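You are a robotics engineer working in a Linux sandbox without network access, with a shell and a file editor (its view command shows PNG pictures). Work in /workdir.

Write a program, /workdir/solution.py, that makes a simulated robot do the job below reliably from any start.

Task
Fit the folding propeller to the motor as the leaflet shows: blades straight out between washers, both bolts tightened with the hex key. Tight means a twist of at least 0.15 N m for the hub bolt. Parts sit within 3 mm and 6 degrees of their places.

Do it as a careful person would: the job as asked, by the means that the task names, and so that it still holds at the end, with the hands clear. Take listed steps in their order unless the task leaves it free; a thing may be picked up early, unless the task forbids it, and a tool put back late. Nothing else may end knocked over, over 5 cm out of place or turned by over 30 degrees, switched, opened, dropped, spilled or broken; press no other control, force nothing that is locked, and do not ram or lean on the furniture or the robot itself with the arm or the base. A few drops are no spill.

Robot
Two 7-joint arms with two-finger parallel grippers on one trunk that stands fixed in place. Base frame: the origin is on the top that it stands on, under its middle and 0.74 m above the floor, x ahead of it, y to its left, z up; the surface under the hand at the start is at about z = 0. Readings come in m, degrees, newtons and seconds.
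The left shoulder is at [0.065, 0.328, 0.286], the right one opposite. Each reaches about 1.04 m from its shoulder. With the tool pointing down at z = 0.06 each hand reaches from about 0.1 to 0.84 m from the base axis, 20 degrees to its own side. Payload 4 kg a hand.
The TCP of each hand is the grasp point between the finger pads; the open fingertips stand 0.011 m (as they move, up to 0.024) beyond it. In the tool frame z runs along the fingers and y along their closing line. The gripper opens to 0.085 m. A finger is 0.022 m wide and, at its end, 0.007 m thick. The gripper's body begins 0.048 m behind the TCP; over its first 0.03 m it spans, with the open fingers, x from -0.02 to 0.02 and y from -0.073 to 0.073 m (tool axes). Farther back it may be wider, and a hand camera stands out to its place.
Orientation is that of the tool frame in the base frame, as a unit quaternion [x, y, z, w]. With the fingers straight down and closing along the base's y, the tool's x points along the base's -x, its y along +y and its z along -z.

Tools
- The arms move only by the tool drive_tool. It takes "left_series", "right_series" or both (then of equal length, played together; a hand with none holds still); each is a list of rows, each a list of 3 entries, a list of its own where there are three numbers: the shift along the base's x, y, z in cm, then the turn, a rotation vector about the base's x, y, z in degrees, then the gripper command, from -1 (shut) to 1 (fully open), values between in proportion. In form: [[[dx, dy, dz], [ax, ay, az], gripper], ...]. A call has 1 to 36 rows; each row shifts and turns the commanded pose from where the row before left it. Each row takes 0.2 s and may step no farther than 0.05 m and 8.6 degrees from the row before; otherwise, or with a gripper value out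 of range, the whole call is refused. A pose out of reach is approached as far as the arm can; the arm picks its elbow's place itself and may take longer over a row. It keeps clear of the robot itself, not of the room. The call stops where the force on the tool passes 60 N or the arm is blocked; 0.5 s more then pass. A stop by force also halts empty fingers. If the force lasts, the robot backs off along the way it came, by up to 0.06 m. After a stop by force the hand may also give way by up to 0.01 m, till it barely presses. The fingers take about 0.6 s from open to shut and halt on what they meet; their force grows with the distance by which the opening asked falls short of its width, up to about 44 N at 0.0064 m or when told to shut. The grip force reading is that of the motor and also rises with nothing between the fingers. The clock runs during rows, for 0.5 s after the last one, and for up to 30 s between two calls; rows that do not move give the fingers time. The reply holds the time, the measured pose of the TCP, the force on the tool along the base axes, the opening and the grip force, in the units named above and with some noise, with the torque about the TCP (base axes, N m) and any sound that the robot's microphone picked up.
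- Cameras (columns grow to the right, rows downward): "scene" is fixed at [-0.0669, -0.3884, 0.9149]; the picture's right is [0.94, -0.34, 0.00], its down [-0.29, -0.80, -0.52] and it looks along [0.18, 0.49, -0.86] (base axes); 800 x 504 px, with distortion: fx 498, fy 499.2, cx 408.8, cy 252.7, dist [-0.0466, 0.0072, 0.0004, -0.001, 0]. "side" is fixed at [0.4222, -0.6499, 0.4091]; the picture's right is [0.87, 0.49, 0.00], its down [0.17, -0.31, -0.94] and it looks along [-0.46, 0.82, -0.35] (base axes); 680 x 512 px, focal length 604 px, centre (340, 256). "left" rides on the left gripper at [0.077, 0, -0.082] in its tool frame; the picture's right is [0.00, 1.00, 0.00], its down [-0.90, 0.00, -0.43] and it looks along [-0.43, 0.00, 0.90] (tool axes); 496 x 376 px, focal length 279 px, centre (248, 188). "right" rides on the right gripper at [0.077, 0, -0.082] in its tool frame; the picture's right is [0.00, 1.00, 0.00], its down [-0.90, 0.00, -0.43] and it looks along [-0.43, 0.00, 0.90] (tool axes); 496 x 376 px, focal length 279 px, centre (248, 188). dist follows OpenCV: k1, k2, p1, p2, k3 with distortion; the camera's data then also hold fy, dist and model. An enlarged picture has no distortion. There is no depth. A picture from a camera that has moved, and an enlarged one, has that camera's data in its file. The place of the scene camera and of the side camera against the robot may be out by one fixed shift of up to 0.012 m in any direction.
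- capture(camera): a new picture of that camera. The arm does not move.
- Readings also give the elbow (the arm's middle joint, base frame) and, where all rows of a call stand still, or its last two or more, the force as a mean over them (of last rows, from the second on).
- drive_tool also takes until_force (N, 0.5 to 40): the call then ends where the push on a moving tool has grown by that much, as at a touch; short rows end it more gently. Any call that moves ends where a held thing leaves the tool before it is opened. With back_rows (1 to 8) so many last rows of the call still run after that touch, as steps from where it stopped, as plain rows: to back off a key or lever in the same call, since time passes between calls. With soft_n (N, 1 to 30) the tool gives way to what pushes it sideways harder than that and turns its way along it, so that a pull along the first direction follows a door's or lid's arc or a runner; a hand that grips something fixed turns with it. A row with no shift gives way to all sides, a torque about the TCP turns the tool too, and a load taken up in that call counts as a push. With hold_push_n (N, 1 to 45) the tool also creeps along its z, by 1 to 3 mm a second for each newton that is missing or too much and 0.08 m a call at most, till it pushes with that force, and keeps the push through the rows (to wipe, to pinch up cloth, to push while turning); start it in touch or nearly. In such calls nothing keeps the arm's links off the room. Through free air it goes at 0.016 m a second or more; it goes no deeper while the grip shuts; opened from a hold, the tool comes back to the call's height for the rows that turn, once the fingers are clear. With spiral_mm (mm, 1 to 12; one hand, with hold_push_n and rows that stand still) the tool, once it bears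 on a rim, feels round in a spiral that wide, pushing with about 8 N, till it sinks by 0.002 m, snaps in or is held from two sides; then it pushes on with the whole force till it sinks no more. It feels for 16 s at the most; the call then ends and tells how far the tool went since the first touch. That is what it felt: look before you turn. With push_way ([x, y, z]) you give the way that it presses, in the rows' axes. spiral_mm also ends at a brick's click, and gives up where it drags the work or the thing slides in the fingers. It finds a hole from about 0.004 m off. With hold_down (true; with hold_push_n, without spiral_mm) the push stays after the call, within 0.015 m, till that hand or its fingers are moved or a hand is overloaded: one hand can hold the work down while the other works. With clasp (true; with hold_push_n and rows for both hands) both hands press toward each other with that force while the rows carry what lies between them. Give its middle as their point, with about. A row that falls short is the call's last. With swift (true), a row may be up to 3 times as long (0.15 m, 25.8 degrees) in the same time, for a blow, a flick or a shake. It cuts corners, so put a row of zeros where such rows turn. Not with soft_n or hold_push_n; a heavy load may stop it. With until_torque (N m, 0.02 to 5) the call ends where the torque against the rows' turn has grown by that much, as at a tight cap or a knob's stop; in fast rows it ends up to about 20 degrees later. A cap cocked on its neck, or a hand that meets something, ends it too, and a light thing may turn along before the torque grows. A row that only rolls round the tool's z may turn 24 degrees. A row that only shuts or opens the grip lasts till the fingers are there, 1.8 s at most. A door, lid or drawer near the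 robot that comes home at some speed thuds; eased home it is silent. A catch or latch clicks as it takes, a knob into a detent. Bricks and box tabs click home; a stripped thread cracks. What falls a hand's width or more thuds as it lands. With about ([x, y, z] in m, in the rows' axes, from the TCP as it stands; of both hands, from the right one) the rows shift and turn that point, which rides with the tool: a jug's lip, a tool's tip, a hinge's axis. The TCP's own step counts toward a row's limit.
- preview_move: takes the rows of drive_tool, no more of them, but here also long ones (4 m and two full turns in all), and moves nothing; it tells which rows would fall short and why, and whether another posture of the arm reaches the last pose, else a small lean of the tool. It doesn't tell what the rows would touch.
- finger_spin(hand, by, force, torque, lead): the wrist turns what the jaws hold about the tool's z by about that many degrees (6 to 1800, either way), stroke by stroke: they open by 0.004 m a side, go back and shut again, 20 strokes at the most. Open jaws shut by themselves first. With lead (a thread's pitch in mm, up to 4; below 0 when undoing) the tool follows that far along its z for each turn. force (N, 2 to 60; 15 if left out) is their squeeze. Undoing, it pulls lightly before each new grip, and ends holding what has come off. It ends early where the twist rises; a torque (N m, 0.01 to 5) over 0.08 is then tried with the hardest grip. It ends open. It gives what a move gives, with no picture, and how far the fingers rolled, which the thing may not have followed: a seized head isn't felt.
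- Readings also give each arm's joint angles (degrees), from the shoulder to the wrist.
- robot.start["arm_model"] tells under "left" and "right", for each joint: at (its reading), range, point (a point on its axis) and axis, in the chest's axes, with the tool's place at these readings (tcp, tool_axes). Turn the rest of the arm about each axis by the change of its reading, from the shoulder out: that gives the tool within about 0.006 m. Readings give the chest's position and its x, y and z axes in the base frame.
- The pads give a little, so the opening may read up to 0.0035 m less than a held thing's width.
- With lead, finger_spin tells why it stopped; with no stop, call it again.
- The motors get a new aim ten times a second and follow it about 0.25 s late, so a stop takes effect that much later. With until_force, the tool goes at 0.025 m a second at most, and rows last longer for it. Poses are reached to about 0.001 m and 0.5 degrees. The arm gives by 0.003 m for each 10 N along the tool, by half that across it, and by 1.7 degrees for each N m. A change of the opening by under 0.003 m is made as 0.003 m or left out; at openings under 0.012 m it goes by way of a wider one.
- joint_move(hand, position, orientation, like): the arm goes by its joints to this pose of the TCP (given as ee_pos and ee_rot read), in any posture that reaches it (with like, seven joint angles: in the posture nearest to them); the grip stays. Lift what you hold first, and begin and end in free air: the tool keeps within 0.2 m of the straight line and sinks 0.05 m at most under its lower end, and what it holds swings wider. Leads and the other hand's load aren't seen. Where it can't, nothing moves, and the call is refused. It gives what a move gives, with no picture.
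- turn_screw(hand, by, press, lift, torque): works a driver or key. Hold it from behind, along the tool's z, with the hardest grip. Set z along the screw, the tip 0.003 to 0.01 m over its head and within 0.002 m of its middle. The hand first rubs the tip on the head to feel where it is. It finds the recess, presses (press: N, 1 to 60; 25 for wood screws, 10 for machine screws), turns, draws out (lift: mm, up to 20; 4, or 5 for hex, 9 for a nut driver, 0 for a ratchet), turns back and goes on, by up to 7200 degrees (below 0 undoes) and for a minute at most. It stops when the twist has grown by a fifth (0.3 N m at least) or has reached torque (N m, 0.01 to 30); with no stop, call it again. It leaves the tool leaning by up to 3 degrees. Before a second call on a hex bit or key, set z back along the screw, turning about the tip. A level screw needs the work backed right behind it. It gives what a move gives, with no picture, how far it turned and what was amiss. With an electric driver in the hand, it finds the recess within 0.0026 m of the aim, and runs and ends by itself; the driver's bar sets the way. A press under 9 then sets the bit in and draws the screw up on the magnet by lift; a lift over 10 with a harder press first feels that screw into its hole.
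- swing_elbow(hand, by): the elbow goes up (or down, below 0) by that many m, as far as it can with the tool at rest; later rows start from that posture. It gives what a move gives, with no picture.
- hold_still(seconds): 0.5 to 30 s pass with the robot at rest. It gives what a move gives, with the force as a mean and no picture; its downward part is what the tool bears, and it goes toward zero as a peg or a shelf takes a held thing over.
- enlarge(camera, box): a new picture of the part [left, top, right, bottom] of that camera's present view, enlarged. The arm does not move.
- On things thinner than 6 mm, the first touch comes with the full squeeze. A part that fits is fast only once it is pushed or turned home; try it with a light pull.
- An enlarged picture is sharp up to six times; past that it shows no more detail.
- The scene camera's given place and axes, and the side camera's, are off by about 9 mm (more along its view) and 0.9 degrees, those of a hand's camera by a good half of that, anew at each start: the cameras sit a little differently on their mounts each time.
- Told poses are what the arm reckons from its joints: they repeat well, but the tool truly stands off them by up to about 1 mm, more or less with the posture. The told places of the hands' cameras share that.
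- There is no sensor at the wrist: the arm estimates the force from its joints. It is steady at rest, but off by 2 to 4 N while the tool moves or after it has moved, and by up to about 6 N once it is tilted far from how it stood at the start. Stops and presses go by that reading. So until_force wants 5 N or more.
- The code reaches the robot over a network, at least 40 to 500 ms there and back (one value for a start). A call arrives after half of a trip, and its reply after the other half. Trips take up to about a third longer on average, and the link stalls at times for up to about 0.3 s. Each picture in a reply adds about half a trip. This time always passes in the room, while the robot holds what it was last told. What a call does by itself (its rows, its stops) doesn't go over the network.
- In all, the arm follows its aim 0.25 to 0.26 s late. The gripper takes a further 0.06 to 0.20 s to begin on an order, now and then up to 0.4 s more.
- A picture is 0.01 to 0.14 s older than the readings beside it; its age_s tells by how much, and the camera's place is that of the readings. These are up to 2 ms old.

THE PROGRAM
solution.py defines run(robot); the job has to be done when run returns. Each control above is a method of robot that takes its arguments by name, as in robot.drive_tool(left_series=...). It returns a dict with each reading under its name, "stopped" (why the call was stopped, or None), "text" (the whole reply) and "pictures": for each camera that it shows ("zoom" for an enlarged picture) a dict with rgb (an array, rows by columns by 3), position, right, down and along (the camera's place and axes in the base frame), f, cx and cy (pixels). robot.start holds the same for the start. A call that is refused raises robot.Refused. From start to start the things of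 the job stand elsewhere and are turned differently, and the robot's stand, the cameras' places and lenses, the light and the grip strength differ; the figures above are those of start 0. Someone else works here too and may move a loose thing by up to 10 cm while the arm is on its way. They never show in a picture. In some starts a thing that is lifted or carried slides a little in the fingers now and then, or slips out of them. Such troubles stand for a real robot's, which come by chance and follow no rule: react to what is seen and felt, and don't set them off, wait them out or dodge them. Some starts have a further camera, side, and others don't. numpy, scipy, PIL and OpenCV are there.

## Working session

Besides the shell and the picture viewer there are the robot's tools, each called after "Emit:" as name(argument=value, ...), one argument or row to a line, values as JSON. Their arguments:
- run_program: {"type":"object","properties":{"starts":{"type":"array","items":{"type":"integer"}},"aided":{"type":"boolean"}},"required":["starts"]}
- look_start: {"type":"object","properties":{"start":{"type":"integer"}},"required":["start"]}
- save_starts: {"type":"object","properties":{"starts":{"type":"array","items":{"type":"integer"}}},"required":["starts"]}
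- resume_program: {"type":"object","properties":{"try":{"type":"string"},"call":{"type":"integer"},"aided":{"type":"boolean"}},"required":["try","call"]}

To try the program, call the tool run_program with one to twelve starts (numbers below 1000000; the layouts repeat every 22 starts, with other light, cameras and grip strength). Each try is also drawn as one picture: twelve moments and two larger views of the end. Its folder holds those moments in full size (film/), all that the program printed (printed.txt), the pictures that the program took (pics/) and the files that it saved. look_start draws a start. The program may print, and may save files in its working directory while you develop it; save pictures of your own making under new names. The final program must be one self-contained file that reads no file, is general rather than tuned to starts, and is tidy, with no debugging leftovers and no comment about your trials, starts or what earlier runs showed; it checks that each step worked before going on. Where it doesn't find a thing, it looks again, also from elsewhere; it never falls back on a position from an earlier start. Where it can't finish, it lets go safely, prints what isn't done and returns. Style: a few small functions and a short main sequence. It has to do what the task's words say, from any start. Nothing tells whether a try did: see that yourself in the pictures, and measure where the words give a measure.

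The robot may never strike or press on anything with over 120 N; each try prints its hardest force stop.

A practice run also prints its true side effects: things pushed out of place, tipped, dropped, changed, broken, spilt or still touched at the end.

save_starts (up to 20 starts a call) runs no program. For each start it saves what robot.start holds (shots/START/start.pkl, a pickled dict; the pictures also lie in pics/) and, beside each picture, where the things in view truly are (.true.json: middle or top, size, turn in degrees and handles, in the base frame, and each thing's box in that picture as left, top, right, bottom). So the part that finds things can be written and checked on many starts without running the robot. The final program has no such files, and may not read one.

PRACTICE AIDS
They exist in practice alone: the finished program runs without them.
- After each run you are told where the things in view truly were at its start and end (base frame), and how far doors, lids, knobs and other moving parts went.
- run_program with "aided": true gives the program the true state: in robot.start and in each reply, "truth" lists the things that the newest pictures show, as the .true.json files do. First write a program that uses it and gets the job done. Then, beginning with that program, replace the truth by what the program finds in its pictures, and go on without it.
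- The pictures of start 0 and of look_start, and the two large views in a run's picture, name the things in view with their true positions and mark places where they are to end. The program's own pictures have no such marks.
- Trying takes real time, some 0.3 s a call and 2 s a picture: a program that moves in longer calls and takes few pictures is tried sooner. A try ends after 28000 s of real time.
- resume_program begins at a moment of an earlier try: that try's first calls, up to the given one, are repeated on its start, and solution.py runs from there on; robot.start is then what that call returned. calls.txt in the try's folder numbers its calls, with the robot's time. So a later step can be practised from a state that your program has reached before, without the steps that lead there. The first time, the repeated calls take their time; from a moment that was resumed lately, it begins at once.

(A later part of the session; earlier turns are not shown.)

```bash
cd /workdir; cat dev/src/f_planning.py; cat dev/o9.py
```

```text
# ---------------------------------------------------------------- planning

RISE = 60.0         # each pick and each placing begins this far above its pose
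LOOKING = 46.0      # there the fingers open this wide, for the camera to see between them
TILTS = (0, 15, 25, 35, 45, -15, -30)
STEEP = (45, 50, 55)        # the tilts for a part that is to be turned over
TIP_IN_SIGHT = ((0, -15), (-10, -15), (-8, -8), (0, -25))       # place along the key's handle, and tilt

# in_hand: the part's pose in the tool's frame; drop: how far above its seat the part is let go;
# delve: how much further the fingertips feel for the ground, where the part is too thin to be caught above it
Grasp = namedtuple("Grasp", "in_hand width opening drop merit delve", defaults=[0])
Stop = namedtuple("Stop", "merit arm grasp pose posture")       # pose: the part's, turned as the hand meets it
Move = namedtuple("Move", "merit first second")                 # the stops at which a part is picked and set down


def finest(options):
    """The option of the highest merit, or None."""
    return max(filter(None, options), key=lambda option: option[0], default=None)


def grasp(point, yaw, tilt, sink, width, merit=0.0, spare=12.0, drop=0.0, inward=None, part=at()):
    """Fingers either side of a point. Their lowest corner is sink below it, and inward from it along their tips."""
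    sine, cosine = abs(np.sin(np.radians(tilt))), np.cos(np.radians(tilt))
    inward = inward or min(11.0, 0.5 * sink / max(sine, 1e-6))
    contact = (np.sign(tilt) * (inward - 11), 0, finger_reach(width) - (sink - inward * sine) / cosine)
    tool = at(*point, yaw) @ pointing_down(tilt) @ at(*np.negative(contact))
    merit -= abs(tilt - 25) / 8 + 4 * (tilt < 0) + max(10 - spare, 0) / 2
    return Grasp(inv(tool) @ part, width, width + spare, drop, merit)


def raising_grasps(height, yaw, width):
    """Slanted grasps of a bolt or the key, at a height on it, that clear the ground both while it lies and when it stands."""
    for tilt, spare in product((45, 50, 55, 60, -30, -35, -40, -45), (10, 6)):
        inward, merit = 22 - 5 / np.cos(np.radians(tilt)), -abs(abs(tilt - 10) - 45) / 3
        yield grasp((0, 0, height), yaw, tilt, inward * abs(np.sin(np.radians(tilt))), width, merit, spare, 1.5, inward)


def shifting_grasps():
    """Grasps of a lying bolt: across its head, end to end, and across its shank."""
    for way, tilt, spare in product((0, 180), (*TILTS, 55), (10, 6)):
        for skew in (0, -25, 25):
            yield grasp((6, 0, 13), way + skew, tilt, 9.5, 13, -abs(skew) / 4, spare + abs(skew) / 12, part=BOLT_LYING)
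        yield grasp((0, 0, 13), way + 90, tilt, 10.5, BOLT_LONG, -2, spare, part=BOLT_LYING)
        if tilt == 0:
            yield grasp((-10.5, 0, 10.5), way, tilt, 7.5, 8, -2, spare, part=BOLT_LYING)


def grasps(shape, start, goal):
    """The ways to hold a part that is to go from one pose to another."""
    if shape is WASHER:
        on_peg = abs(start[2, 3] - PEGS[0][2, 3]) < 1 or slant(start) > 10
        return ([grasp((0, 0, WASHER_THICK), 0, tilt, 4.5, 30, drop=3) for tilt in TILTS if on_peg] +
                [grasp((0, 0, WASHER_THICK), 0, tilt, 1.9, 30, 2 * (tilt == 0) - 2, 7, 3, 0.5)._replace(delve=6)
                 for tilt in (0, 25, 35, 45, -30)])
    if shape is BLADE:
        if slant(goal) > 90:
            return [grasp((0, 0, ROOT_THICK), 180, tilt, 7, 32) for tilt in STEEP]
        by_root = [grasp((0, 0, ROOT_THICK), way + skew, tilt, 6, 32, -abs(skew) / 10, spare)
                   for way, skew, tilt, spare in product((0, 180), (0, -20, 20), TILTS, (12, 6))]
        return by_root + [grasp((x, 0, 6), way, tilt, 12, 41, -2, drop=8)
                          for way, tilt, x in product((0, 180), TILTS, (75, 110)) if goal[2, 3] == 0]
    if shape is PLATE and slant(goal) > 90:
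        return [grasp((-22, 0, PLATE_THICK), 180, tilt, 6.5, 34) for tilt in STEEP]
    if shape is PLATE:
        return [grasp((x, 0, PLATE_THICK), 0, tilt, 5, 34, -abs(x) / 8, spare)
                for x, tilt, spare in product((0, -18, 18), TILTS, (12, 6))]
    if slant(start) < 30 and shape is BOLT:
        return [grasp((0, 0, BOLT_LONG), 0, tilt, 7, 13) for tilt in TILTS]
    if slant(start) < 30:
        return [grasp((x, 0, KEY_LONG), 0, tilt, 20, 18, x / 5) for x, tilt in TIP_IN_SIGHT]
    if slant(goal) < 30:
        return list(raising_grasps(SHANK + 1.5, 0, 13) if shape is BOLT else raising_grasps(66, 90, 6.5))
    if shape is BOLT:
        return list(shifting_grasps())
    return [grasp((-5, 0, 10), way, tilt, 8, 6.5, part=KEY_LYING) for way, tilt in product((0, 180), TILTS)]


def effort(a, b):
    """What it takes from a merit to go from one posture to another."""
    return np.abs(a - b) @ (1, 1, 1, 1, 1, 1, 0.3) / 60


def postures_for(space, poses, gap):
    """The postures at poses[0] from which the hand can pass through all the poses, each after its merit.

    A merit is 0 at best. After setbacks, chance has a say in it, so that the next plan is another one.
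    """
    chain, boxes = space.arm.chain, hand_boxes(gap)
    clearance = 9.0
    for T in poses[::-1]:
        clearance = min(clearance, space.for_hand(T, boxes) if T[2, 2] < 0 else 0)
        if clearance < 0.5:
            return []
    sequence = [chain.postures(T) for T in poses]
    if any(postures is None for postures in sequence):
        return []
    slack = np.min([chain.slack(postures) for postures in sequence], 0)
    jump = np.abs(np.diff(sequence, axis=0)).max((0, 2), initial=0)
    rows = np.flatnonzero((slack > 4) & (jump < 45))
    if len(rows) == 0:
        return []
    links = np.min([space.for_links(postures[rows], boxes) for postures in (sequence[0], sequence[-1])], 0)
    elbow = chain.forward(sequence[0])[1][:, 3, 2]
    merits = np.minimum(slack[rows] - 20, 0) / 4 + np.minimum(links - FAR, 0) / 5 + (elbow[rows] - elbow.max()) / 40
    merits += np.sqrt(clearance) - 3 - 3 * (sequence[0][rows, 5] < 0) - 3 * (sequence[0][rows, 1] < 0)
    return list(zip(merits[links >= 2] - space.room.setbacks * DICE.random(), sequence[0][rows[links >= 2]]))


def way_on(shape, T, grip):
    """Where the hand can't just let go of a part at the pose T and rise: its poses before it opens, and after."""
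    tool = T @ inv(grip.in_hand)
    if shape is BLADE and slant(T) > 90:        # the blade swings down about its tip, turning between the fingers
        swung = [T @ at(BLADE_LONG) @ pose(turn=(0, angle, 0)) @ at(-BLADE_LONG) for angle in (11, 22, 33, 44)]
        return [at(*(S - T)[:3, 3]) @ tool for S in swung], []
    if shape is KEY and slant(T) < 30 and grip.width < 10:      # the fingers are under its handle
        return [], [tool @ at(z=-back) for back in (35, 70)]
    return [], []


def stops_at(space, shape, T, grip):
    """Ways for a hand to meet a part at the pose T with this grasp."""
    def strain(turned):
        wrist = put(turned @ inv(grip.in_hand), (0, 0, -space.arm.chain.lengths[2]))
        return abs(norm(wrist - space.arm.chain.shoulder) - 420) + DICE.normal(0, 20 * space.room.setbacks)

    def by_turn():
        turns, askew = [T @ at(yaw=spin) for spin in shape.spins], 0.13 if shape.spins is ROUND else 0.7
        for turned in sorted((S for S in turns if abs(S[2, :3] @ grip.in_hand[1, :3]) < askew), key=strain):
            tools = [at(z=z) @ turned @ inv(grip.in_hand) for z in (RISE, RISE / 2, 0)]
            found = postures_for(space, sum(way_on(shape, turned, grip), tools), grip.opening)
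            if found and space.for_hand(tools[0], hand_boxes(LOOKING)) > 0:
                yield [Stop(merit + grip.merit, space.arm, grip, turned, posture) for merit, posture in found]
                if max(merit for merit, _ in found) > -1.5:
                    return

    case = (T.tobytes(), grip.in_hand.tobytes(), grip.opening)
    if case not in space.known:
        space.known[case] = sum(islice(by_turn(), 6), [])
    return space.known[case]


def best_move(spaces, shape, start, goal):
    """The best move of a part from one pose to another, by either arm, or None."""
    best, choices = None, product(spaces, grasps(shape, start, goal))
    for space, grip in sorted(choices, key=lambda choice: (-choice[1].merit, -choice[0].arm.busy)):
        if best and 2 * grip.merit < best.merit + 6:
            break
        firsts = stops_at(space, shape, start, grip)
        for second in firsts and stops_at(space, shape, at(z=grip.drop) @ goal, grip):
            merits = [first.merit for first in firsts] - effort(np.array([first.posture for first in firsts]), second.posture)
            best = finest([best, Move(merits.max() + second.merit, firsts[merits.argmax()], second)])
    return best


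def resting_places(room, thing):
    """Free places on the table where a part can be put down to be taken anew, the near and roomy ones first."""
    places = [at(*DICE.uniform((40, -850, 0, 0), (400, 850, 0, 360))) @ LYING.get(thing.shape, at()) for _ in range(6000)]
    places = [T for T in places if 40 < put(T, thing.shape.points[-1])[0] < 400]
    rooms, corners = room.room_round(thing, places), thing.shape.points[::40]
    merits = [min(free, 60) - distance(T, thing.pose) / 15 + DICE.normal(0, 15) for T, free in zip(places, rooms)]
    return [places[i] for i in np.argsort(merits)[::-1] if rooms[i] > 20 and min(map(room.from_edge, put(places[i], corners))) > 45][:60]


def on_end(shape, place):
    """The pose in which a blade or the plate stands on its end, past the upright, and will fall on a place turned over."""
    T = place @ at(shape.points[:, 0].max()) @ pose(turn=(0, 68, 0)) @ at(-shape.points[:, 0].max()) @ pose(turn=(180, 0, 0))
    return at(z=-put(T, shape.points)[:, 2].min()) @ T


def plan_move(room, thing, goals):
    """A move that takes a part to the first of the goals that it can, or else to a place on the way. Or None."""
    def to_goal(start):
        return next(filter(None, (best_move(spaces, thing.shape, start, goal) for goal in goals)), None)

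    spaces, relays = [Space(room, arm, without=thing) for arm in room.arms], []
    if (direct := to_goal(thing.pose)) or thing.shape in LYING and not thing.is_fallen():
        return direct
    for place in resting_places(room, thing):
        there = best_move(spaces, thing.shape, thing.pose, place)
        if onward := there and to_goal(place):
            relays.append(there._replace(merit=there.merit + onward.merit))
        if len(relays) == 4:
            break
    return finest(relays)


def open_shifts(room, thing):
    """The shifts by which a part can be dragged without meeting anything, those that end in the open first."""
    points = put(thing.pose, thing.shape.points)
    balls = np.vstack([MAST, *(arm.chain.column() for arm in room.arms), *(t.balls(0) for t in room.things if t is not thing)])
    heights_over = balls[:, 2] - points[:, 2].min()
    low, high = balls[(heights_over > 1) & (heights_over - balls[:, 3] < np.ptp(points[:, 2]) + 5)], balls[heights_over > 15]

    def gap(shift, some):
        return (cdist(points[::5, :2] + shift[:2], some[:, :2]) - some[:, 3]).min(initial=150)

    shifts = [shift for shift in np.vstack([circle(length, 0, corners=16) for length in (25, 60)])
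              if min(map(room.from_edge, points[::9] + shift)) > min(35, *map(room.from_edge, points[::9]))
              and min(gap(share * shift, low) for share in np.linspace(0.1, 1, 10)) > min(gap(0 * shift, low), 4) - 1]
    return sorted(shifts, key=lambda shift: DICE.normal(0, 3 * room.setbacks) - gap(shift, high))


def plan_drag(room, thing):
    """An arm, its posture, the pose in which its shut fingertips press on a part, and the shift that frees the part.

    The hand goes in by the way on which it comes out, so that it can reach under a blade.
    """
    top = thing.middle() * (1, 1, 0) + (0, 0, put(thing.pose, thing.shape.points)[:, 2].max())
    tools = [inv(grasp(top, yaw, tilt, 0, 0).in_hand) for yaw, tilt in product(ROUND, (0, 20, 35, 45, 55))]
    tools += [at(*-13 * tool[:2, 2]) @ tool for tool in tools if thing.shape is WASHER]         # on its near edge
    spaces = [Space(room, arm, without=thing) for arm in room.arms]
    ways = [(space, tool) for space, tool in product(spaces, tools) if postures_for(space, [tool], 0)]
    for shift in open_shifts(room, thing):
        path = np.array([at(*shift[:2] * share, z) for share, z in ((1, RISE), (1, 25), (1, 0), (0.5, 0), (0, 6), (0, 0))])
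        if best := finest((merit, space.arm, posture, tool, shift)
                          for space, tool in ways for merit, posture in postures_for(space, path @ tool, 0)):
            return best[1:]
    raise Trouble(f"neither arm can get at a {thing.shape.name}")


def steadied(arm, postures, rows):
    """Postures near the given ones in which the held part's pose has these third rows: its slant and its height."""
    held = arm.chain.forward(postures)[0] @ arm.in_hand
    up = (held[:, :3, :3] @ rows[:, :3, None])[..., 0]
    axes = np.cross(up, (0, 0, 1)) + 1e-9
    lean = np.arctan2(norm(axes, axis=1), up[:, 2]) / norm(axes, axis=1)
    held[:, :3, :3], held[:, 2, 3] = Rotation.from_rotvec(axes * lean[:, None]).as_matrix() @ held[:, :3, :3], rows[:, 3]
    return arm.chain.polished(postures, held @ inv(arm.in_hand), 4)


def leg(arm, a, b, steady):
    """Postures from a to b, straight in the joints or, if steady, evenly in the held part's slant and height."""
    postures = np.linspace(a, b, int(np.abs(b - a) @ (9, 9, 7, 7, 5, 5, 3) / 15) + 2)
    if not steady:
        return postures
    first, last = arm.chain.forward(np.array([a, b]))[0] @ arm.in_hand
    return steadied(arm, postures, np.linspace(first[2], last[2], len(postures)))


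def route(space, start, goal, steady):
    """Legs that lead from one posture to another through free space, or None."""
    def free(a, b):
        postures = leg(arm, a, b, steady)
        return np.abs(np.diff(postures, axis=0)).max() < 12 and space.on_the_way(postures) >= least

    def shortened(path):
        reach = next((i for i in range(len(path) - 1, 1, -1) if free(path[0], path[i])), 1)
        return [leg(arm, path[0], path[reach], steady)] + (shortened(path[reach:]) if reach + 1 < len(path) else [])

    arm, trees = space.arm, [[[start]], [[goal]]]       # each tree a list of paths from its root
    least = min(0.0, *(space.on_the_way(posture[None]) for posture in (start, goal))) - 0.5
    for attempt in range(300 if steady else 600):
        grown, other = trees[attempt % 2], trees[1 - attempt % 2]
        path = grown[0]
        if attempt:
            aim = start + DICE.random() * (goal - start) + DICE.normal(0, 15 + attempt / 12, 7)
            path = min(grown, key=lambda p: norm(p[-1] - aim))
            aim = path[-1] + (aim - path[-1]) * min(1, DICE.uniform(15, 60) / norm(aim - path[-1]))
            if steady:
                row = (arm.chain.forward(grown[0][0][None])[0] @ arm.in_hand)[:, 2]
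                aim = steadied(arm, aim[None], row + (0, 0, 0, DICE.uniform(0, 30 + attempt)))[0]
            if not free(path[-1], aim):
                continue
            path = path + [aim]
            grown.append(path)
        back = min(other, key=lambda p: norm(p[-1] - path[-1]))
        if free(path[-1], back[-1]):
            whole = path + back[::-1]
            return shortened(whole[::-1] if attempt % 2 else whole)
    return None


def waypoints(chain, postures):
    """Those postures of a leg between which the joints can go straight, and the tool does nearly so."""
    tools, direct = (chain.forward(p)[0] for p in (postures, np.linspace(postures[0], postures[-1], len(postures))))
    half = len(postures) // 2
    stray = (norm(direct - tools, axis=1) @ (50, 50, 50, 1)).max()
    bulge = norm(direct[half, :3, 3] - direct[[0, -1], :3, 3].mean(0))
    if half < 2 or stray < 18 and bulge < 35 and np.abs(postures[-1] - postures[0]).max() < 130:
        return [postures[-1]]
    return waypoints(chain, postures[:half + 1]) + waypoints(chain, postures[half:])


def travel(room, arm, goal):
    """Takes an arm to a posture, after parking the other one. What it holds is carried level where that can be."""
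    other = room.other(arm)
    if goal is not PARKED and other.busy:
        travel(room, other, PARKED)
    for _ in range(4):
        space = Space(room, arm, 15, other.joints, arm.part)
        legs = arm.part and route(space, arm.joints, goal, True) or route(space, arm.joints, goal, False)
        if not legs:
            break
        with suppress(arm.robot.Refused):
            for posture in [posture for postures in legs for posture in waypoints(arm.chain, postures)]:
                if stopped := arm.swing(posture):
                    raise Trouble(f"the {arm.side} arm was stopped on its way: {stopped}")
            return
    raise Trouble(f"the {arm.side} arm finds no free way")


import pickle,glob,sol,dbg
from sol import *
for f in sorted(glob.glob('../runs/05[7-9]*/dbg/*_round.pkl')):
    views,shape,T,truth,P,face=pickle.load(open(f,'rb'))
    if shape is not BLADE or slant(P)>1: continue
    t=min([t for t in truth if 'blade' in t['name']],key=lambda t:norm(1000*np.array(t['centre'])-put(P,(110,0,5))))
    q=np.array([[match(v,BLADE,[P@S],6,FLAT).quality for v in views] for S in (at(),BLADE_ROLLED)])
    sights=[(v,v.cover(v.hand)) for v in views]
    rolls=[]
    for S in (at(),BLADE_ROLLED):
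        fit=refine(sights,BLADE,P@S,(5,5,5,10,10,4)); rolls+=[np.degrees(np.arcsin(fit.pose[2,1])),fit.quality]
    print(f[8:-10],t['tilt'],(100*(q[0]-q[1])).round().astype(int),'sum %.2f'%(q[0]-q[1]).sum(),'q %.2f'%q.max(0).mean(),np.round(rolls,2),'f%.0f'%views[0].focal)
```

```bash
cd /workdir; cat dev/src/d_arms.py dev/src/i_key.py
```

```text
# ---------------------------------------------------------------- arms

OPEN = 85.0
PARKED = np.array([32.0, -32, 95, 75, -25, 95, 0])      # upper arm leaning away from the work


def camera_pose(picture):
    T = np.eye(4)
    T[:3, :3] = Rotation.from_matrix(np.c_[picture["right"], picture["down"], picture["along"]]).as_matrix()
    T[:3, 3] = 1000 * np.asarray(picture["position"])
    return T


class Chain:
    """Forward and inverse kinematics of one arm."""

    def __init__(self, start, side):
        model, chest = start["arm_model"][side], 1000 * np.array(start["chest position"])
        self.read_at, self.limits = np.array(model["at"]), np.array(model["range"])
        self.pivots = 1000 * np.array(model["point"]) + chest
        self.axes = np.array(model["axis"]) / norm(model["axis"], axis=1)[:, None]
        self.tool = pose(1000 * np.array(model["tcp"]) + chest,
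                         Rotation.from_matrix(np.transpose(model["tool_axes"])).as_rotvec(degrees=True))
        (self.upright,), (pivots,), (axes,) = self.forward(np.zeros((1, 7)))
        self.senses = np.sign(axes.sum(1))
        self.shoulder = np.r_[pivots[0, :2], pivots[1, 2]]
        self.lengths = np.diff([*pivots[[1, 3, 5], 2], self.upright[2, 3]])

    def forward(self, postures):
        """Tool poses, joint places and joint axes for rows of joint angles."""
        T, pivots, axes = np.tile(np.eye(4), (len(postures), 1, 1)), [], []
        for pivot, axis, angles in zip(self.pivots, self.axes, (postures - self.read_at).T):
            pivots.append(T[:, :3, :3] @ pivot + T[:, :3, 3])
            axes.append(T[:, :3, :3] @ axis)
            T[:, :3, :3] = T[:, :3, :3] @ rotations(axis, angles)
            T[:, :3, 3] = pivots[-1] - T[:, :3, :3] @ pivot
        return T @ self.tool, np.stack(pivots, 1), np.stack(axes, 1)

    def postures(self, T, swivels=np.arange(-75, 76, 15)):
        """Joint angles that reach T, for each elbow swivel and branch, or None beyond reach."""
        upper, fore, hand = self.lengths
        wrist = T[:3, 3] - hand * T[:3, 2] - self.shoulder
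        line = wrist / norm(wrist)
        foot = (upper ** 2 - fore ** 2 + wrist @ wrist) / (2 * norm(wrist))
        if abs(foot) >= upper:
            return None
        up = np.array([-1e-3, 0, 1]) - line[2] * line
        elbow = foot * line + np.sqrt(upper ** 2 - foot ** 2) * rotations(line, swivels) @ (up / norm(up))
        y, z, rows = (0, 1, 0), (0, 0, 1), []
        for front in (1, -1):
            q1, q2 = heading(front * elbow.T), front * np.degrees(np.arccos((elbow[:, 2] / upper).clip(-1, 1)))
            R = rotations(z, q1) @ rotations(y, q2)
            forearm = np.einsum("nji,nj->in", R, wrist - elbow)
            q3, q4 = heading(forearm), np.degrees(np.arctan2(norm(forearm[:2], axis=0), forearm[2]))
            W = (R @ rotations(z, q3) @ rotations(y, q4)).transpose(0, 2, 1) @ T[:3, :3] @ self.upright[:3, :3].T
            for bend in (1, -1):
                q6 = bend * np.degrees(np.arccos(W[:, 2, 2].clip(-1, 1)))
                rows.append(np.c_[q1, q2, q3, q4, heading(bend * W[:, :2, 2].T), q6,
                                  heading(bend * (W[:, 2, :2] * (-1, 1)).T)])
        return self.polished(np.vstack(rows) * self.senses, T)

    def polished(self, postures, T, steps=2):
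        """Newton steps from postures that nearly reach the pose T, or each its own."""
        for _ in range(steps):
            tools, pivots, axes = self.forward(postures)
            turn = np.cross(tools[:, :3, :3], T[..., :3, :3], axis=-2).sum(2) / 2
            error = np.c_[(T[..., :3, 3] - tools[:, :3, 3]) / 300, turn]
            slope = np.dstack([np.cross(axes, tools[:, None, :3, 3] - pivots) / 300, axes])
            pull = np.linalg.solve(slope.transpose(0, 2, 1) @ slope + 1e-3 * np.eye(6), error[..., None])
            postures = postures + np.degrees(slope @ pull)[..., 0]
        return (postures + 180) % 360 - 180

    def slack(self, postures):
        """How far each posture is from the nearest end of a joint."""
        return np.minimum(postures - self.limits[:, 0], self.limits[:, 1] - postures).min(-1)

    def column(self):
        """Balls for the base and shoulder, which never move."""
        x, y, z = self.shoulder
        return np.vstack([beads((x, y, 0), (x, y, z), 47), beads((x - 35, y, 20), (x - 35, y, 70), 33)])

    def links(self, pivots):
        """Balls for the upper arm (the first eight) and the forearm, for each set of joint places."""
        upper = np.linspace(pivots[:, 1], pivots[:, 3], 9, axis=1)[:, 1:]
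        fore = np.linspace(pivots[:, 3], pivots[:, 5], 8, axis=1)[:, 1:]
        radii = np.r_[56, 52, 48, 48, 48, 48, 52, 60, 52, 46, 42, 42, 42, 44, 48]
        return np.dstack([np.hstack([upper, fore]), np.tile(radii, (len(pivots), 1))])

    def balls(self, posture):
        """Balls round the whole arm and its hand."""
        (tool,), pivots, _ = self.forward(posture[None])
        wrist, middle, tip = put(tool, [(0, 0, -self.lengths[2]), (25, 0, -130), (0, 0, -10)])
        return np.vstack([self.column(), self.links(pivots)[0], beads(wrist, middle, 50), beads(middle, tip, 85)])


class Arm:
    """One arm with its gripper and camera."""

    def __init__(self, robot, side):
        self.robot, self.side, self.chain = robot, side, Chain(robot.start, side)
        self.grip = 1.0
        self.part, self.in_hand = None, None        # what it holds, and its pose in the tool's frame
        self.least_gap = 0.0                        # fingers closer than this have lost it
        self.note(robot.start)
        self.aim = self.tool                        # the commanded pose
        self.mount = inv(self.tool) @ camera_pose(robot.start["pictures"][side])

    @property
    def busy(self):
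        return bool(np.abs(self.joints - PARKED).max() > 12)

    @property
    def held(self):
        """The pose of what the hand holds."""
        return self.tool @ self.in_hand

    def note(self, reply):
        def read(name):
            return np.array(reply[f"{self.side}_{name}"], float)

        self.tool = pose(1000 * read("ee_pos"), Rotation.from_quat(read("ee_rot")).as_rotvec(degrees=True))
        self.joints, self.gap = read("joint angles"), 1000 * read("finger_gap")
        self.force, self.moment = read("ft_force"), read("moment")

    def call(self, control, path=(), **arguments):
        """Runs a control that commands the poses of a path. Gives why it was stopped, or None."""
        reply = getattr(self.robot, control)(**arguments)
        self.note(reply)
        stopped, path = reply["stopped"], [self.aim, *path]
        self.aim = min(path, key=self.miss) if stopped else path[-1]
        if self.miss(self.aim) > 4 or stopped and "measured" in stopped:
            self.aim = self.tool
        if self.part:
            self.part.pose = self.held
            if self.gap < self.least_gap:
                lost, self.part = self.part, None
                raise Lost(lost)
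        return stopped

    def miss(self, T):
        return norm(step_between(self.tool, T) * (1, 1, 1, 2, 2, 2))

    def drive(self, steps, **options):
        steps = np.array(steps, float)
        rows = [[(step[:3] / 10).tolist(), step[3:].tolist(), self.grip] for step in steps]
        path = accumulate(np.repeat(steps / 10, 10, axis=0), nudged, initial=self.aim)
        return self.call("drive_tool", path, **{f"{self.side}_series": rows}, **options)

    def move(self, T, stride=12.0, **options):
        """Goes straight to the pose T, by at most stride mm in each row."""
        step = step_between(self.aim, T)
        count = min(36, int(max(norm(step[:3]) / stride, norm(step[3:]) / 5)) + 1)
        return self.drive([step / count] * count, **options)

    def bring(self, T, **options):
        """Takes what the hand holds straight to the pose T."""
        return self.move(T @ inv(self.in_hand), **options)

    def rise_to(self, z):
        self.move(at(z=max(0, z - self.aim[2, 3])) @ self.aim)

    def swing(self, posture):
        T = self.chain.forward(posture[None])[0][0]
        return self.call("joint_move", [T], hand=self.side, position=(T[:3, 3] / 1000).tolist(),
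                         orientation=Rotation.from_matrix(T[:3, :3]).as_quat().tolist(), like=posture.tolist())

    def jaws(self, *gaps):
        """Opens or shuts the fingers to each of the gaps in turn."""
        rows = [[[0, 0, 0], [0, 0, 0], float(2 * gap / OPEN - 1)] for gap in gaps]
        if rows[-1][2] != self.grip:
            self.grip = rows[-1][2]
            self.call("drive_tool", **{f"{self.side}_series": rows})

    def view(self, picture):
        view = View(picture, self.tool @ self.mount)
        view.hand = [put(self.tool, solid) for solid in finger_solids(self.gap)]
        return view

    def snap(self):
        return self.view(self.robot.capture(camera=self.side)["pictures"][self.side])

    def zoom(self, points, margin):
        """An enlarged picture of what lies within a margin of one or more points."""
        whole, points = self.wide_view, np.reshape(points, (-1, 3))
        whole.camera = self.tool @ self.mount
        pixels = whole.project(points)
        share = (np.ptp(pixels, axis=0) + 2 * margin * whole.scale(points.mean(0))) / whole.size
        half = whole.size / 2 * np.clip(share.max(), 0.17, 0.99)
        middle = np.clip((pixels.min(0) + pixels.max(0)) / 2, half, whole.size - half)
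        box = np.r_[middle - half, middle + half].round().astype(int).tolist()
        return self.view(self.robot.enlarge(camera=self.side, box=box)["pictures"]["zoom"])

    def calibrate(self):
        """Finds how the camera really sits on the hand, from how it sees the finger pads."""
        self.wide_view, told = self.snap(), self.mount[:3, :3]
        for gap in (66, 58, 74, 66):
            self.jaws(gap)
            self.call("hold_still", seconds=0.5)
            view = self.zoom(self.tool[:3, 3], gap / 2 + 12)
            view.hand = []
            guesses = [at(*view.camera[:3, 2] * depth) @ self.tool for depth in range(-16, 17, 2)]
            fit = match(view, pad_marks(self.gap), guesses, 20, (4, 4, 4, 0.7, 0.7, 0.7))
            self.mount = inv(fit.pose) @ view.camera
            if fit.quality > 0.85:
                return
            self.mount[:3, :3] = told
        raise Trouble(f"the {self.side} camera does not show the fingers clearly")


# ---------------------------------------------------------------- key work

SOCKET = 4.8        # depth of the hexagon in a bolt's head
PLAY = 8.0          # how far the key turns from the middle of the hexagon before it drives
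TWIST = 0.45        # N m; three times what is asked, since the arm reads a twist only roughly

Sweep = namedtuple("Sweep", "merit angle pose posture")     # pose: the key's at the start of a stroke


def widest_sweep(space, bolt, stop):
    """The widest clockwise stroke that the hand can make with the key on a bolt's head, or None."""
    keys = [at(*bolt.pose[:3, 3]) @ at(z=BOLT_LONG - SOCKET - 4, yaw=-yaw) for yaw in ROUND]
    tools = [T @ inv(stop.grasp.in_hand) for T in keys]
    free = [bool(postures_for(space, [T], stop.grasp.width)) for T in tools]
    for angle in (180, 120, 60):
        sweeps = []
        for first in range(len(ROUND)):
            run = np.arange(first, first + angle // 15 + 2) % len(ROUND)
            poses = [at(z=RISE / 2) @ tools[first]] + [tools[i] for i in (*run[::2], run[-1])]
            for merit, posture in postures_for(space, poses, stop.grasp.width) if all(free[i] for i in run) else ():
                if merit > -7 - space.room.setbacks:
                    sweeps.append(Sweep(merit - effort(posture, stop.posture) - 900 / angle, angle, keys[first], posture))
        if sweeps:
            return finest(sweeps)
    return None


def plan_key(room, bolts):
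    """A stop at which to take the key, and the sweep for each of the bolts (None where there is none)."""
    key, plans = room.the(KEY), []
    for arm, grip in product(room.arms, grasps(KEY, key.pose, key.pose)):
        space = Space(room, arm, without=key)
        if stop := finest(stops_at(space, KEY, key.pose, grip)):
            sweeps = [widest_sweep(space, bolt, stop) for bolt in bolts]
            if any(sweeps):
                plans.append((stop.merit + sum(sweep.merit if sweep else -100 for sweep in sweeps), stop, sweeps))
    if not plans:
        raise Trouble("neither arm can work the key")
    return finest(plans)[1:]


def turn_key(arm, axis, *marks, **options):
    """Takes the key through marks of yaw and height about an upright axis. Tells whether it was stopped."""
    now = inv(axis) @ arm.aim @ arm.in_hand
    z, yaw, tools = now[2, 3], marks[0][0] + (heading(now[:, 0]) - marks[0][0] + 160) % 360 - 160, [arm.aim]
    for next_yaw, next_z in marks:
        count = int(max(abs(next_yaw - yaw) / 8, abs(next_z - z) / 4)) + 1
        tools += [axis @ at(0, 0, *mark) @ inv(arm.in_hand) for mark in np.linspace((z, yaw), (next_z, next_yaw), count + 1)[1:]]
        yaw, z = next_yaw, next_z
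    return bool(arm.drive([step_between(a, b) for a, b in zip(tools, tools[1:])], **options))


def touch(arm, place, start, depth):
    """Lowers the key's tip at a place, from the height start, till it touches. Gives the height that it comes to."""
    arm.bring(place @ at(z=start))
    feel_down(arm, depth)
    return arm.held[2, 3]


def bears_twist(arm, axis, idle):
    """Turns on by small steps, and tells whether the bolt comes to hold against the whole twist."""
    yaw, z = heading((inv(axis) @ arm.held)[:, 0]), arm.held[2, 3]
    for turned in range(3, 25, 3):
        turn_key(arm, axis, (yaw - turned, z))
        twist = abs(arm.moment[2] - idle)
        if twist > TWIST:
            break
    turn_key(arm, axis, (yaw + PLAY / 2, z))
    return twist > TWIST


def find_head(room, arm, bolt, sweep):
    """Finds a bolt by eye and by touch. Gives its axis, and the heights of the plate and of its head."""
    plate = room.the(PLATE)
    seat, floor = seat_on(plate, sweep.pose), plate.pose[2, 3] + PLATE_THICK
    travel(room, arm, sweep.posture)
    line_up(room, arm, plate, at(z=14) @ seat)
    axis, above = plate.pose @ seat, floor + 20
    inward, axis[2, 3] = (plate.pose - axis)[:2, 3] / POST, 0
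    short = floor - touch(arm, at(*20 * inward) @ axis, above, 28)
    sight = (arm.held - arm.tool @ arm.mount)[:3, 3]        # the tip was seen along this line, and is now felt on it
    arm.in_hand = inv(arm.tool) @ at(*sight * short / sight[2]) @ arm.held
    arm.rise_to(arm.tool[2, 3] + 20)
    top = touch(arm, at(*4.5 * inward) @ axis, above, 15)
    arm.rise_to(arm.tool[2, 3] + above - top)
    arm.bring(axis @ at(7, 0, above))
    view = arm.zoom(put(axis, (0, 0, top)), 18)
    head = match(view, HEAD, [axis @ at(z=top)], 7, (2, 2, 0.05, 0.01, 0.01, 0.01), arm.part.solids())
    if head.quality < 0.6:
        raise Lost(bolt)
    return at(*(head.pose - axis)[:2, 3]) @ axis, floor, top


def tighten(arm, angle, axis, floor, top):
    """Drives one bolt home stroke by stroke. Tells whether it is down on the plate and tight.

    The bolt's axis is known better than the key's tip, so each time the tip finds the socket its place in the hand is set right.
    """
    lowest, misses, in_hand = floor + BOLT_LONG - SHANK - SOCKET, 0, arm.in_hand
    for _ in range(80 if top > floor + 6 else 0):
        arm.in_hand = in_hand @ at(*PECKS[misses])
        z, idle = touch(arm, axis, top + 2, SOCKET + 5), arm.moment[2]
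        if not max(lowest, top - SOCKET) - 2 < z < top + 1.5 or misses == 20:
            break       # the key is beside the head, or has slid in the fingers
        if top - z > 0.6:
            inside, off_axis = top - z > 3, (inv(axis) @ arm.held)[:2, 3]
            if turn_key(arm, axis, (-angle - PLAY, z + 0.3 if inside else z - 2.2), until_torque=TWIST):
                return bears_twist(arm, axis, idle) and arm.held[2, 3] < lowest + 1.5
            if not inside:
                feel_down(arm, 4)
                z = arm.held[2, 3]
            turn_key(arm, axis, (-angle, z + 0.3), (-angle, top + 3), (0, top + 3))
            if top - z > 3:
                top, in_hand, misses = z + SOCKET - angle / 360 * PITCH, arm.in_hand @ at(*-off_axis / 2), -1
        else:
            arm.bring(axis @ at(z=top + 3))
        misses += 1
    return False


def key_round(room, step):
    """Takes the key, tightens those of the loose bolts that it can, and puts it back."""
    key, loose = room.the(KEY), [bolt for bolt in room.every(BOLT) if not bolt.tight]
    stop, sweeps = plan_key(room, loose)
    arm, home = stop.arm, pick(room, key, stop)
    try:
        for bolt, sweep in zip(loose, sweeps):
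            for _ in range(4 if sweep else 0):
                try:
                    bolt.tight = tighten(arm, sweep.angle, *find_head(room, arm, bolt, sweep))
                finally:
                    arm.rise_to((at(z=RISE / 2) @ sweep.pose @ inv(stop.grasp.in_hand))[2, 3])
                if bolt.tight:
                    break
    finally:
        if arm.part:
            set_down(room, home)
            check_seat(room, key, step)
```

```bash
cd /workdir; cat dev/src/e_room.py; cat dev/sk.sh dev/res.sh; cat dev/dbg.py
```

```text
# ---------------------------------------------------------------- room

FAR = 25.0                  # clearances beyond this are all alike
SELF_MARGIN = 13.0          # what the robot keeps between its own parts
ZONE = (-220.0, 560.0)      # the arms stay between these x
HEADROOM = 135.0            # upper arms and forearms stay above all that lies on the table


class Thing:
    """A shape at a pose."""

    def __init__(self, shape, T):
        self.shape, self.pose = shape, T
        self.step = None        # the step that has brought it to its seat
        self.face_up = True     # None while it is not known
        self.tight = False

    def solids(self):
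        return self.shape.placed(self.pose)

    def middle(self):
        return put(self.pose, self.shape.points.mean(0))

    def is_fallen(self):
        return self.shape in LYING and slant(self.pose) > 30

    def balls(self, margin):
        points = put(self.pose, self.shape.points)
        return np.c_[points, np.full(len(points), 20.0 if self.shape is LEAFLET else margin)]


class Room:
    """The arms, and all that is known to stand round them."""

    def __init__(self, robot):
        self.arms = [Arm(robot, "left"), Arm(robot, "right")]
        self.things = []
        self.table = None           # the corners of the top
        self.unknown = 285.0        # things not yet found may stand this high
        self.key_seat = None        # how the key stood in the tray at first
        self.setbacks = 0           # failures since the last step that worked

    def every(self, shape):
        return [thing for thing in self.things if thing.shape is shape]

    def the(self, shape):
        return self.every(shape)[0]

    def other(self, arm):
        return self.arms[arm is self.arms[0]]

    def lacks(self, shape):
        return len(self.every(shape)) < COUNT[shape]

    def add(self, shape, poses):
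        """Takes in new things at these poses, till none of that shape is lacking."""
        poses = iter(poses)
        while self.lacks(shape) and (T := next(poses, None)) is not None:
            thing = Thing(shape, T)
            if all(norm(thing.middle() - known.middle()) > 12 for known in self.every(shape)):
                self.things.append(thing)

    def solids(self, but=None):
        return [solid for thing in self.things if thing is not but for solid in thing.solids()]

    def room_round(self, thing, poses):
        """For each pose of a thing, how far it is, seen from above, from all others and from the table's edge."""
        def cells(points):
            return (points[..., :2] / 2 + 600).clip(0, 1199).astype(int)

        table = heights([np.c_[self.table[:, 0], np.ones(len(self.table))]], cells, (1200, 1200))
        bare = table * (heights(self.solids(but=thing) + self.robot_solids(), cells, (1200, 1200)) == 0)
        spread = 2 * cv2.distanceTransform(bare.astype(np.uint8), cv2.DIST_L2, 3)
        return np.array([spread.T[tuple(cells(put(T, thing.shape.points[::9])).T)].min() for T in poses])

    def from_edge(self, point):
        """How far a point is inside the edge of the table."""
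        return cv2.pointPolygonTest(self.table, (float(point[0]), float(point[1])), True)

    def on_table(self, point, margin=-10.0):
        return self.from_edge(point) > margin

    def robot_solids(self):
        """The parts of the robot that stand on the table."""
        columns = [rod(52, 0, 330, *arm.chain.shoulder[:2]) for arm in self.arms]
        return columns + [rod(52, 0, 45), block((-120, 67), (-32, 32), (85, 112)), rod(40, 0, 90)]


def box_clearance(T, boxes, balls, floor):
    """How far boxes in the frame T are from the balls and from a level floor."""
    lowest = (put(T, boxes[:, :3])[:, 2] - boxes[:, 3:6] @ abs(T[2, :3]) - boxes[:, 6]).min()
    balls = balls[balls[:, 2] + balls[:, 3] > lowest - FAR]
    local, sizes = (balls[:, :3] - T[:3, 3]) @ T[:3, :3], boxes[:, 3:6] + boxes[:, 6:]
    room = balls[:, 3:] + FAR
    near = ((local > (boxes[:, :3] - sizes).min(0) - room) & (local < (boxes[:, :3] + sizes).max(0) + room)).all(1)
    return min(lowest - floor, (box_distance(local[near], boxes) - balls[near, 3]).min(initial=FAR))


class Space:
    """The free space round one arm, with the other arm in a given posture."""

    def __init__(self, room, arm, margin=0.0, other=PARKED, without=None):
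        self.room, self.arm, self.floor = room, arm, room.unknown if margin else 0.0
        self.known = {}     # stops that have been worked out
        robot = np.vstack([MAST, room.other(arm).chain.balls(other)]) + (0, 0, 0, SELF_MARGIN)
        things = [thing.balls(margin) for thing in room.things if thing is not without]
        self.column = arm.chain.column() + (0, 0, 0, SELF_MARGIN)
        self.balls = np.vstack([robot, self.column, *things])
        self.tall = np.vstack([robot, *(thing.balls(margin) for thing in room.every(LEAFLET))])

    def for_hand(self, T, boxes):
        x = put(T, boxes[:, :3])[:, 0]
        return min(box_clearance(T, boxes, self.balls, self.floor), x.min() - 40 - ZONE[0], ZONE[1] - 40 - x.max())

    def for_links(self, postures, boxes):
        """For each posture, the clearance of the upper arm and the forearm."""
        tools, pivots, _ = self.arm.chain.forward(postures)
        links = self.arm.chain.links(pivots)
        middles, radii = links[..., :3], links[..., 3]

        def to_balls(balls):
            return (cdist(middles.reshape(-1, 3), balls[:, :3]) - balls[:, 3]).min(1).reshape(radii.shape)

        upper = (middles[:, :8] - tools[:, None, :3, 3]) @ tools[:, :3, :3]
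        to_hand = box_distance(upper.reshape(-1, 3), boxes).reshape(-1, 8) - SELF_MARGIN
        x, z = middles[..., 0], middles[..., 2]
        around = np.minimum.reduce([to_balls(self.tall), x - ZONE[0], ZONE[1] - x, z - HEADROOM])
        return np.hstack([around - radii, to_hand - radii[:, :8], (to_balls(self.column) - radii)[:, 8:]]).min(1)

    def on_the_way(self, postures):
        """The least clearance of the arm, its hand and what it holds, over a row of postures."""
        arm, boxes = self.arm, hand_boxes(self.arm.gap)
        least = min(self.for_links(postures, boxes).min(), arm.chain.slack(postures).min())
        tools, pivots, _ = arm.chain.forward(postures)
        for T, links in zip(tools, arm.chain.links(pivots)):
            least = min(least, self.for_hand(T, boxes))
            if arm.part:
                balls = np.vstack([self.balls, links + (0, 0, 0, SELF_MARGIN)])
                least = min(least, box_clearance(T @ arm.in_hand, arm.part.shape.boxes, balls, self.floor),
                            (self.room.from_edge(T[:, 3]) - 90) / 3)
            if least < -FAR:
                break
        return least


#!/bin/bash
# skim of a run
for r in "$@"; do for d in /workdir/runs/$r; do echo "== $d"; python3 - "$d" <<'P'
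import sys,re
out=[];n=0
for l in open(sys.argv[1]+'/trace.txt'):
    l=l.strip()
    if 'STEP' in l: m=re.search(r'STEP (\d+) .* (\d+) t ',l); out.append('S%s:%s'%(m[1],m[2]))
    elif 'REFUSED' in l: out.append('R')
    elif 'tight ' in l: out.append(l.split('] ')[1].strip())
    elif any(w in l for w in ('!!','DROP','found ','drag','out of reach')) or 'STOPPED' in l and 'left the tool' not in l: out.append('\n   '+re.sub(r'\s+',' ',l)[:130]+'\n')
print(re.sub(r'\n\s*\n','\n',' '.join(out)))
P
tail -n 2 $d/printed.txt | cut -c1-250; done; done
#!/bin/bash
# res.sh folder step
cat > /workdir/solution.py <<EOT
import sys,os; os.environ['OMP_NUM_THREADS']='1'; sys.path.insert(0,'/workdir/dev')
import sol,dbg,time; dbg.hook()
def run(robot):
    dbg.resume(robot,'$1',$2)
EOT
grep "STEP $2" /workdir/runs/$1/trace.txt
"""Development hooks: overlays of matches, a trace, checkpoints."""
import sol,os,pickle,time,traceback
from sol import *
np.set_printoptions(precision=2,suppress=True,linewidth=170)
N=[0]; R=[None]; QUIET=[0]; TRUTH={}
def log(*a):
    with open('trace.txt','a') as f: print('[%d]'%(R[0].n if R[0] else 0),*a,file=f)
def overlay(view,shape,T,mask=None,im=None,col=(0,0,255),k=2):
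    if im is None: im=cv2.resize(view.rgb[...,::-1].copy(),None,fx=k,fy=k,interpolation=cv2.INTER_LINEAR)
    rows=model_edges(view,shape,T,view.cover([]) if mask is None else mask)
    for u,v in (view.project(put(T,rows[:,:3]))+.5)*k-.5: cv2.circle(im,(int(round(u)),int(round(v))),1,col,-1)
    return im
def slim(view): return dict(rgb=view.rgb,camera=view.camera.copy(),f=view.focal,cx=view.centre[0]+.5,cy=view.centre[1]+.5,hand=view.hand)
def unslim(d):
    v=View(d,d['camera']); v.hand=d['hand']; return v
def dump(view,shape,T,hidden,text,**more):
    os.makedirs('dbg',exist_ok=True); N[0]+=1
    im=overlay(view,shape,T,view.cover([*view.hand,*hidden]))
    cv2.putText(im,'%d %s %s'%(N[0],shape.name,text),(5,28),0,1,(0,255,255),2)
    name='dbg/%03d_%s'%(N[0],shape.name.replace(' ','_'))
    cv2.imwrite(name+'.jpg',im,[cv2.IMWRITE_JPEG_QUALITY,85])
    pickle.dump(dict(view=slim(view),hidden=list(hidden),shape=shape.name,**more),open(name+'.pkl','wb'))
def near_truth(shape,T):
    if not R[0] or shape.points is None: return ''
    c=put(T,shape.boxes[:,:3].mean(0) if 0 else (shape.points.max(0)+shape.points.min(0))/2)
    k={'washer':'washer','blade':'blade','clamp plate':'plate','bolt':'bolt','hex key':'key','held key':'key'}.get(shape.name)
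    ts=[t for t in R[0].truth if k and k in t['name']]
    if not ts: return ''
    t=min(ts,key=lambda t:norm(1000*np.array(t['centre'])-c))
    return 'TRUE-seen %s yaw %.1f tilt %.1f'%((1000*np.array(t['centre'])-c).round(1),(t['yaw']-heading(T[:,0])+90)%180-90,t['tilt'])
_match=sol.match
def match(view,shape,guesses,reach,doubt,hidden=()):
    fit=_match(view,shape,guesses,reach,doubt,hidden)
    if view.focal>300 and not QUIET[0] and fit.seen>11:
        if shape is HELD_KEY: guesses=[guesses[10],*guesses]
        dump(view,shape,fit.pose,hidden,'q%.2f n%d'%(fit.quality,fit.seen),guesses=guesses,reach=reach,doubt=doubt,fit=tuple(fit))
        log('   #%d'%N[0],sys._getframe(1).f_code.co_name,shape.name,'q%.2f n%d'%(fit.quality,fit.seen),step_between(guesses[0],fit.pose).round(1),near_truth(shape,fit.pose))
    return fit
import sys
def describe(stop):
    T=stop.pose@inv(stop.grasp.in_hand); tilt=np.degrees(np.arcsin(T[2,0]))
    return f"{stop.arm.side[0]} m{stop.merit:.1f} t{tilt:.0f} yaw{heading(np.cross(T[:3,1],(0,0,1))):.0f} at {stop.pose[:3,3].round()}"
def wrap(name,before=None,after=None,owner=sol):
    f=getattr(owner,name)
    def g(*a,**k):
        if before: before(*a,**k)
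        try: r=f(*a,**k)
        except Trouble as e:
            if not getattr(e,'told',0): e.told=1; log('!! in',name,':',e)
            raise
        if after: after(r,*a,**k)
        return r
    setattr(owner,name,g)
def hook():
    sol.match=match
    _sf=sol.stray_fit
    def stray_fit(view,shape,pixel,solids):
        QUIET[0]+=1; r=_sf(view,shape,pixel,solids); QUIET[0]-=1
        if r[0]>.5 or view.focal>900:
            dump(view,shape,r[1],[],'like %.2f'%r[0],pixel=pixel,solids=solids,fit=r,truth=R[0].truth if R[0] else []); log('   #%d'%N[0],'stray',shape.name,'%.2f'%r[0],'f%.0f'%view.focal,r[1][:3,3].round(),'slant %.0f head %.0f'%(slant(r[1]),heading(r[1][:,2])),near_truth(shape,r[1]))
        return r
    sol.stray_fit=stray_fit
    _ft=sol.fallen_things
    def fallen_things(room,views,shape):
        N[0]+=1; n=N[0]; os.makedirs('dbg',exist_ok=True); pickle.dump((room,views,shape,R[0].truth),open('dbg/%03d_fallen.pkl'%n,'wb'))
        for T in _ft(room,views,shape):
            cv2.imwrite('dbg/%03d_fallen.jpg'%n,overlay(views[-1],shape,T)); log('   #%d fallen'%n,shape.name,len(views),T[:3,3].round(),'slant %.1f'%slant(T)); yield T
    sol.fallen_things=fallen_things
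    def things(r,room): log('things',[(t.shape.name[:5],*map(int,t.middle().round())) for t in room.things])
    wrap('survey',after=things); wrap('survey_tray',after=things)
    wrap('search',before=lambda room,s,n:log('search',s.name,n.round()),after=lambda r,room,*a:log('found',room.things[-1].middle().round(),'slant %.0f'%slant(room.things[-1].pose),near_truth(room.things[-1].shape,room.things[-1].pose)))
    wrap('pick',before=lambda room,t,s:log(' pick',t.shape.name,describe(s),'w',s.grasp.width,s.grasp.opening),after=lambda r,room,t,s:log('   gap %.1f'%s.arm.gap))
    wrap('plan_drag',after=lambda r,room,t:log(' drag',t.shape.name,r[0].side,t.middle().round(),r[3].round(),'tilt %.0f'%(180-slant(r[2]))))
    wrap('set_down',before=lambda room,s:log(' set',describe(s)))
    def fd(arm,depth): arm.z0=arm.aim[2,3]
    wrap('feel_down',before=fd,after=lambda r,arm,depth:log('   feel',r,'short %.1f'%(arm.tool[2,3]-arm.z0+depth),'F',arm.force.round(),'z %.1f'%arm.held[2,3] if arm.part else ''))
    wrap('turn_key',after=lambda r,arm,axis,*m,**k:(k or len(m)==1) and log('   turn',r,'yaw %.0f z %.1f'%(heading((inv(axis)@arm.held)[:,0]),arm.held[2,3]),'M %.2f'%arm.moment[2],'F',arm.force.round(),'gap %.1f'%arm.gap))
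    wrap('touch',after=lambda r,arm,place,*a:log('      off',(inv(place)@arm.held)[:2,3].round(1),'tip',arm.in_hand[:3,3].round(1),'sl %.1f'%slant(arm.held)))
    wrap('bears_twist',after=lambda r,arm,*a:log('  bears',r,'M %.2f'%arm.moment[2]))
    wrap('tighten',before=lambda arm,angle,axis,floor,top:log(' tighten',angle,axis[:2,3].round(1),'floor %.1f top %.1f'%(floor,top)),after=lambda r,*a:log(' tight',r))
    wrap('vantage',after=lambda r,room,arm,m,T:distance(r,T)>1 and log('   aside %.0f'%distance(r,T)))
    for n in ('travel','get_ready','clear_away'): wrap(n)
    def begin(room,step):
        k=STEP[0]; STEP[0]+=1; save(room,str(k)); log('STEP',k,step.words,step.number,'t %.0f cpu %.0f'%(R[0].t,time.process_time()))
    for n in ('fit_part','key_round'): wrap(n,before=begin)
    wrap('route',after=lambda r,space,a,b,steady:steady and not r and log('   no level route'))
STEP=[0]
import copyreg
SH={s.name:s for s in [*vars(sol).values(),*MARKS.values()] if isinstance(s,Shape)}
def shape_named(n): return SH[n]
copyreg.pickle(Shape,lambda s:(shape_named,(s.name,)))
copyreg.pickle(View,lambda v:(unslim,(slim(v),)))
class Counting:
    """Counts calls so that a checkpoint knows where to resume."""
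    def __init__(s,robot,n=0): s.r=robot; s.n=n; s.start=robot.start; s.Refused=robot.Refused; s.last=None; s.t=0; s.truth=[]; R[0]=s
    def __getattr__(s,name):
        if name.startswith('__'): raise AttributeError(name)
        f=getattr(s.r,name)
        def g(**k):
            s.n+=1
            try: s.last=f(**k)
            except s.Refused as e: log('REFUSED',name,e); raise
            if s.last.get('pictures'): s.truth=s.last.get('truth',[])
            st=s.last['stopped']; s.t=s.last.get('time',s.t)
            if st and 'changed by as much' not in st and 'torque' not in st: log('STOPPED',name,st[:200])
            for line in s.last['text'].split('\n'):
                if any(w in line for w in ('sound','thud','crack','out of reach')): log('TEXT',line[:200])
            return s.last
        return g
    def __reduce__(s): return (int,(s.n,))
def save(room,tag,**extra):
    pickle.dump((room,extra),open(f'state_{tag}.pkl','wb'))
def load(robot,path):
    room,extra=pickle.load(open(path,'rb')); r=Counting(robot,room.arms[0].robot)
    for arm in room.arms: arm.robot=r
    return room,extra
def resume(robot,folder,k):
    room,_=load(robot,'/workdir/runs/%s/state_%d.pkl'%(folder,k)); STEP[0]=k
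    try: sol.work(room)
    except Trouble as e: print('NOT DONE',e)
    sol.clear_away(room)
_hook=hook
def hook():
    _hook()
    _bl=sol.best_lean; last={}
    def best_lean(views,shape,T): last['v']=views; last['T']=T; last['s']=shape; return _bl(views,shape,T)
    sol.best_lean=best_lean
    def lr(r,room,t):
        N[0]+=1; pickle.dump((last['v'],last['s'],last['T'],R[0].truth,t.pose,t.face_up),open('dbg/%03d_round.pkl'%N[0],'wb'))
        cv2.imwrite('dbg/%03d_round.jpg'%N[0],np.hstack([overlay(v,t.shape,t.pose,k=1) for v in last['v']]))
        log('   #%d round'%N[0],t.shape.name,len(last['v']),'face',t.face_up,'slant %.0f'%slant(t.pose),near_truth(t.shape,t.pose))
    _lr=sol.look_round
    def look_round(room,t): QUIET[0]+=1; r=_lr(room,t); QUIET[0]-=1; lr(r,room,t)
    sol.look_round=look_round
```

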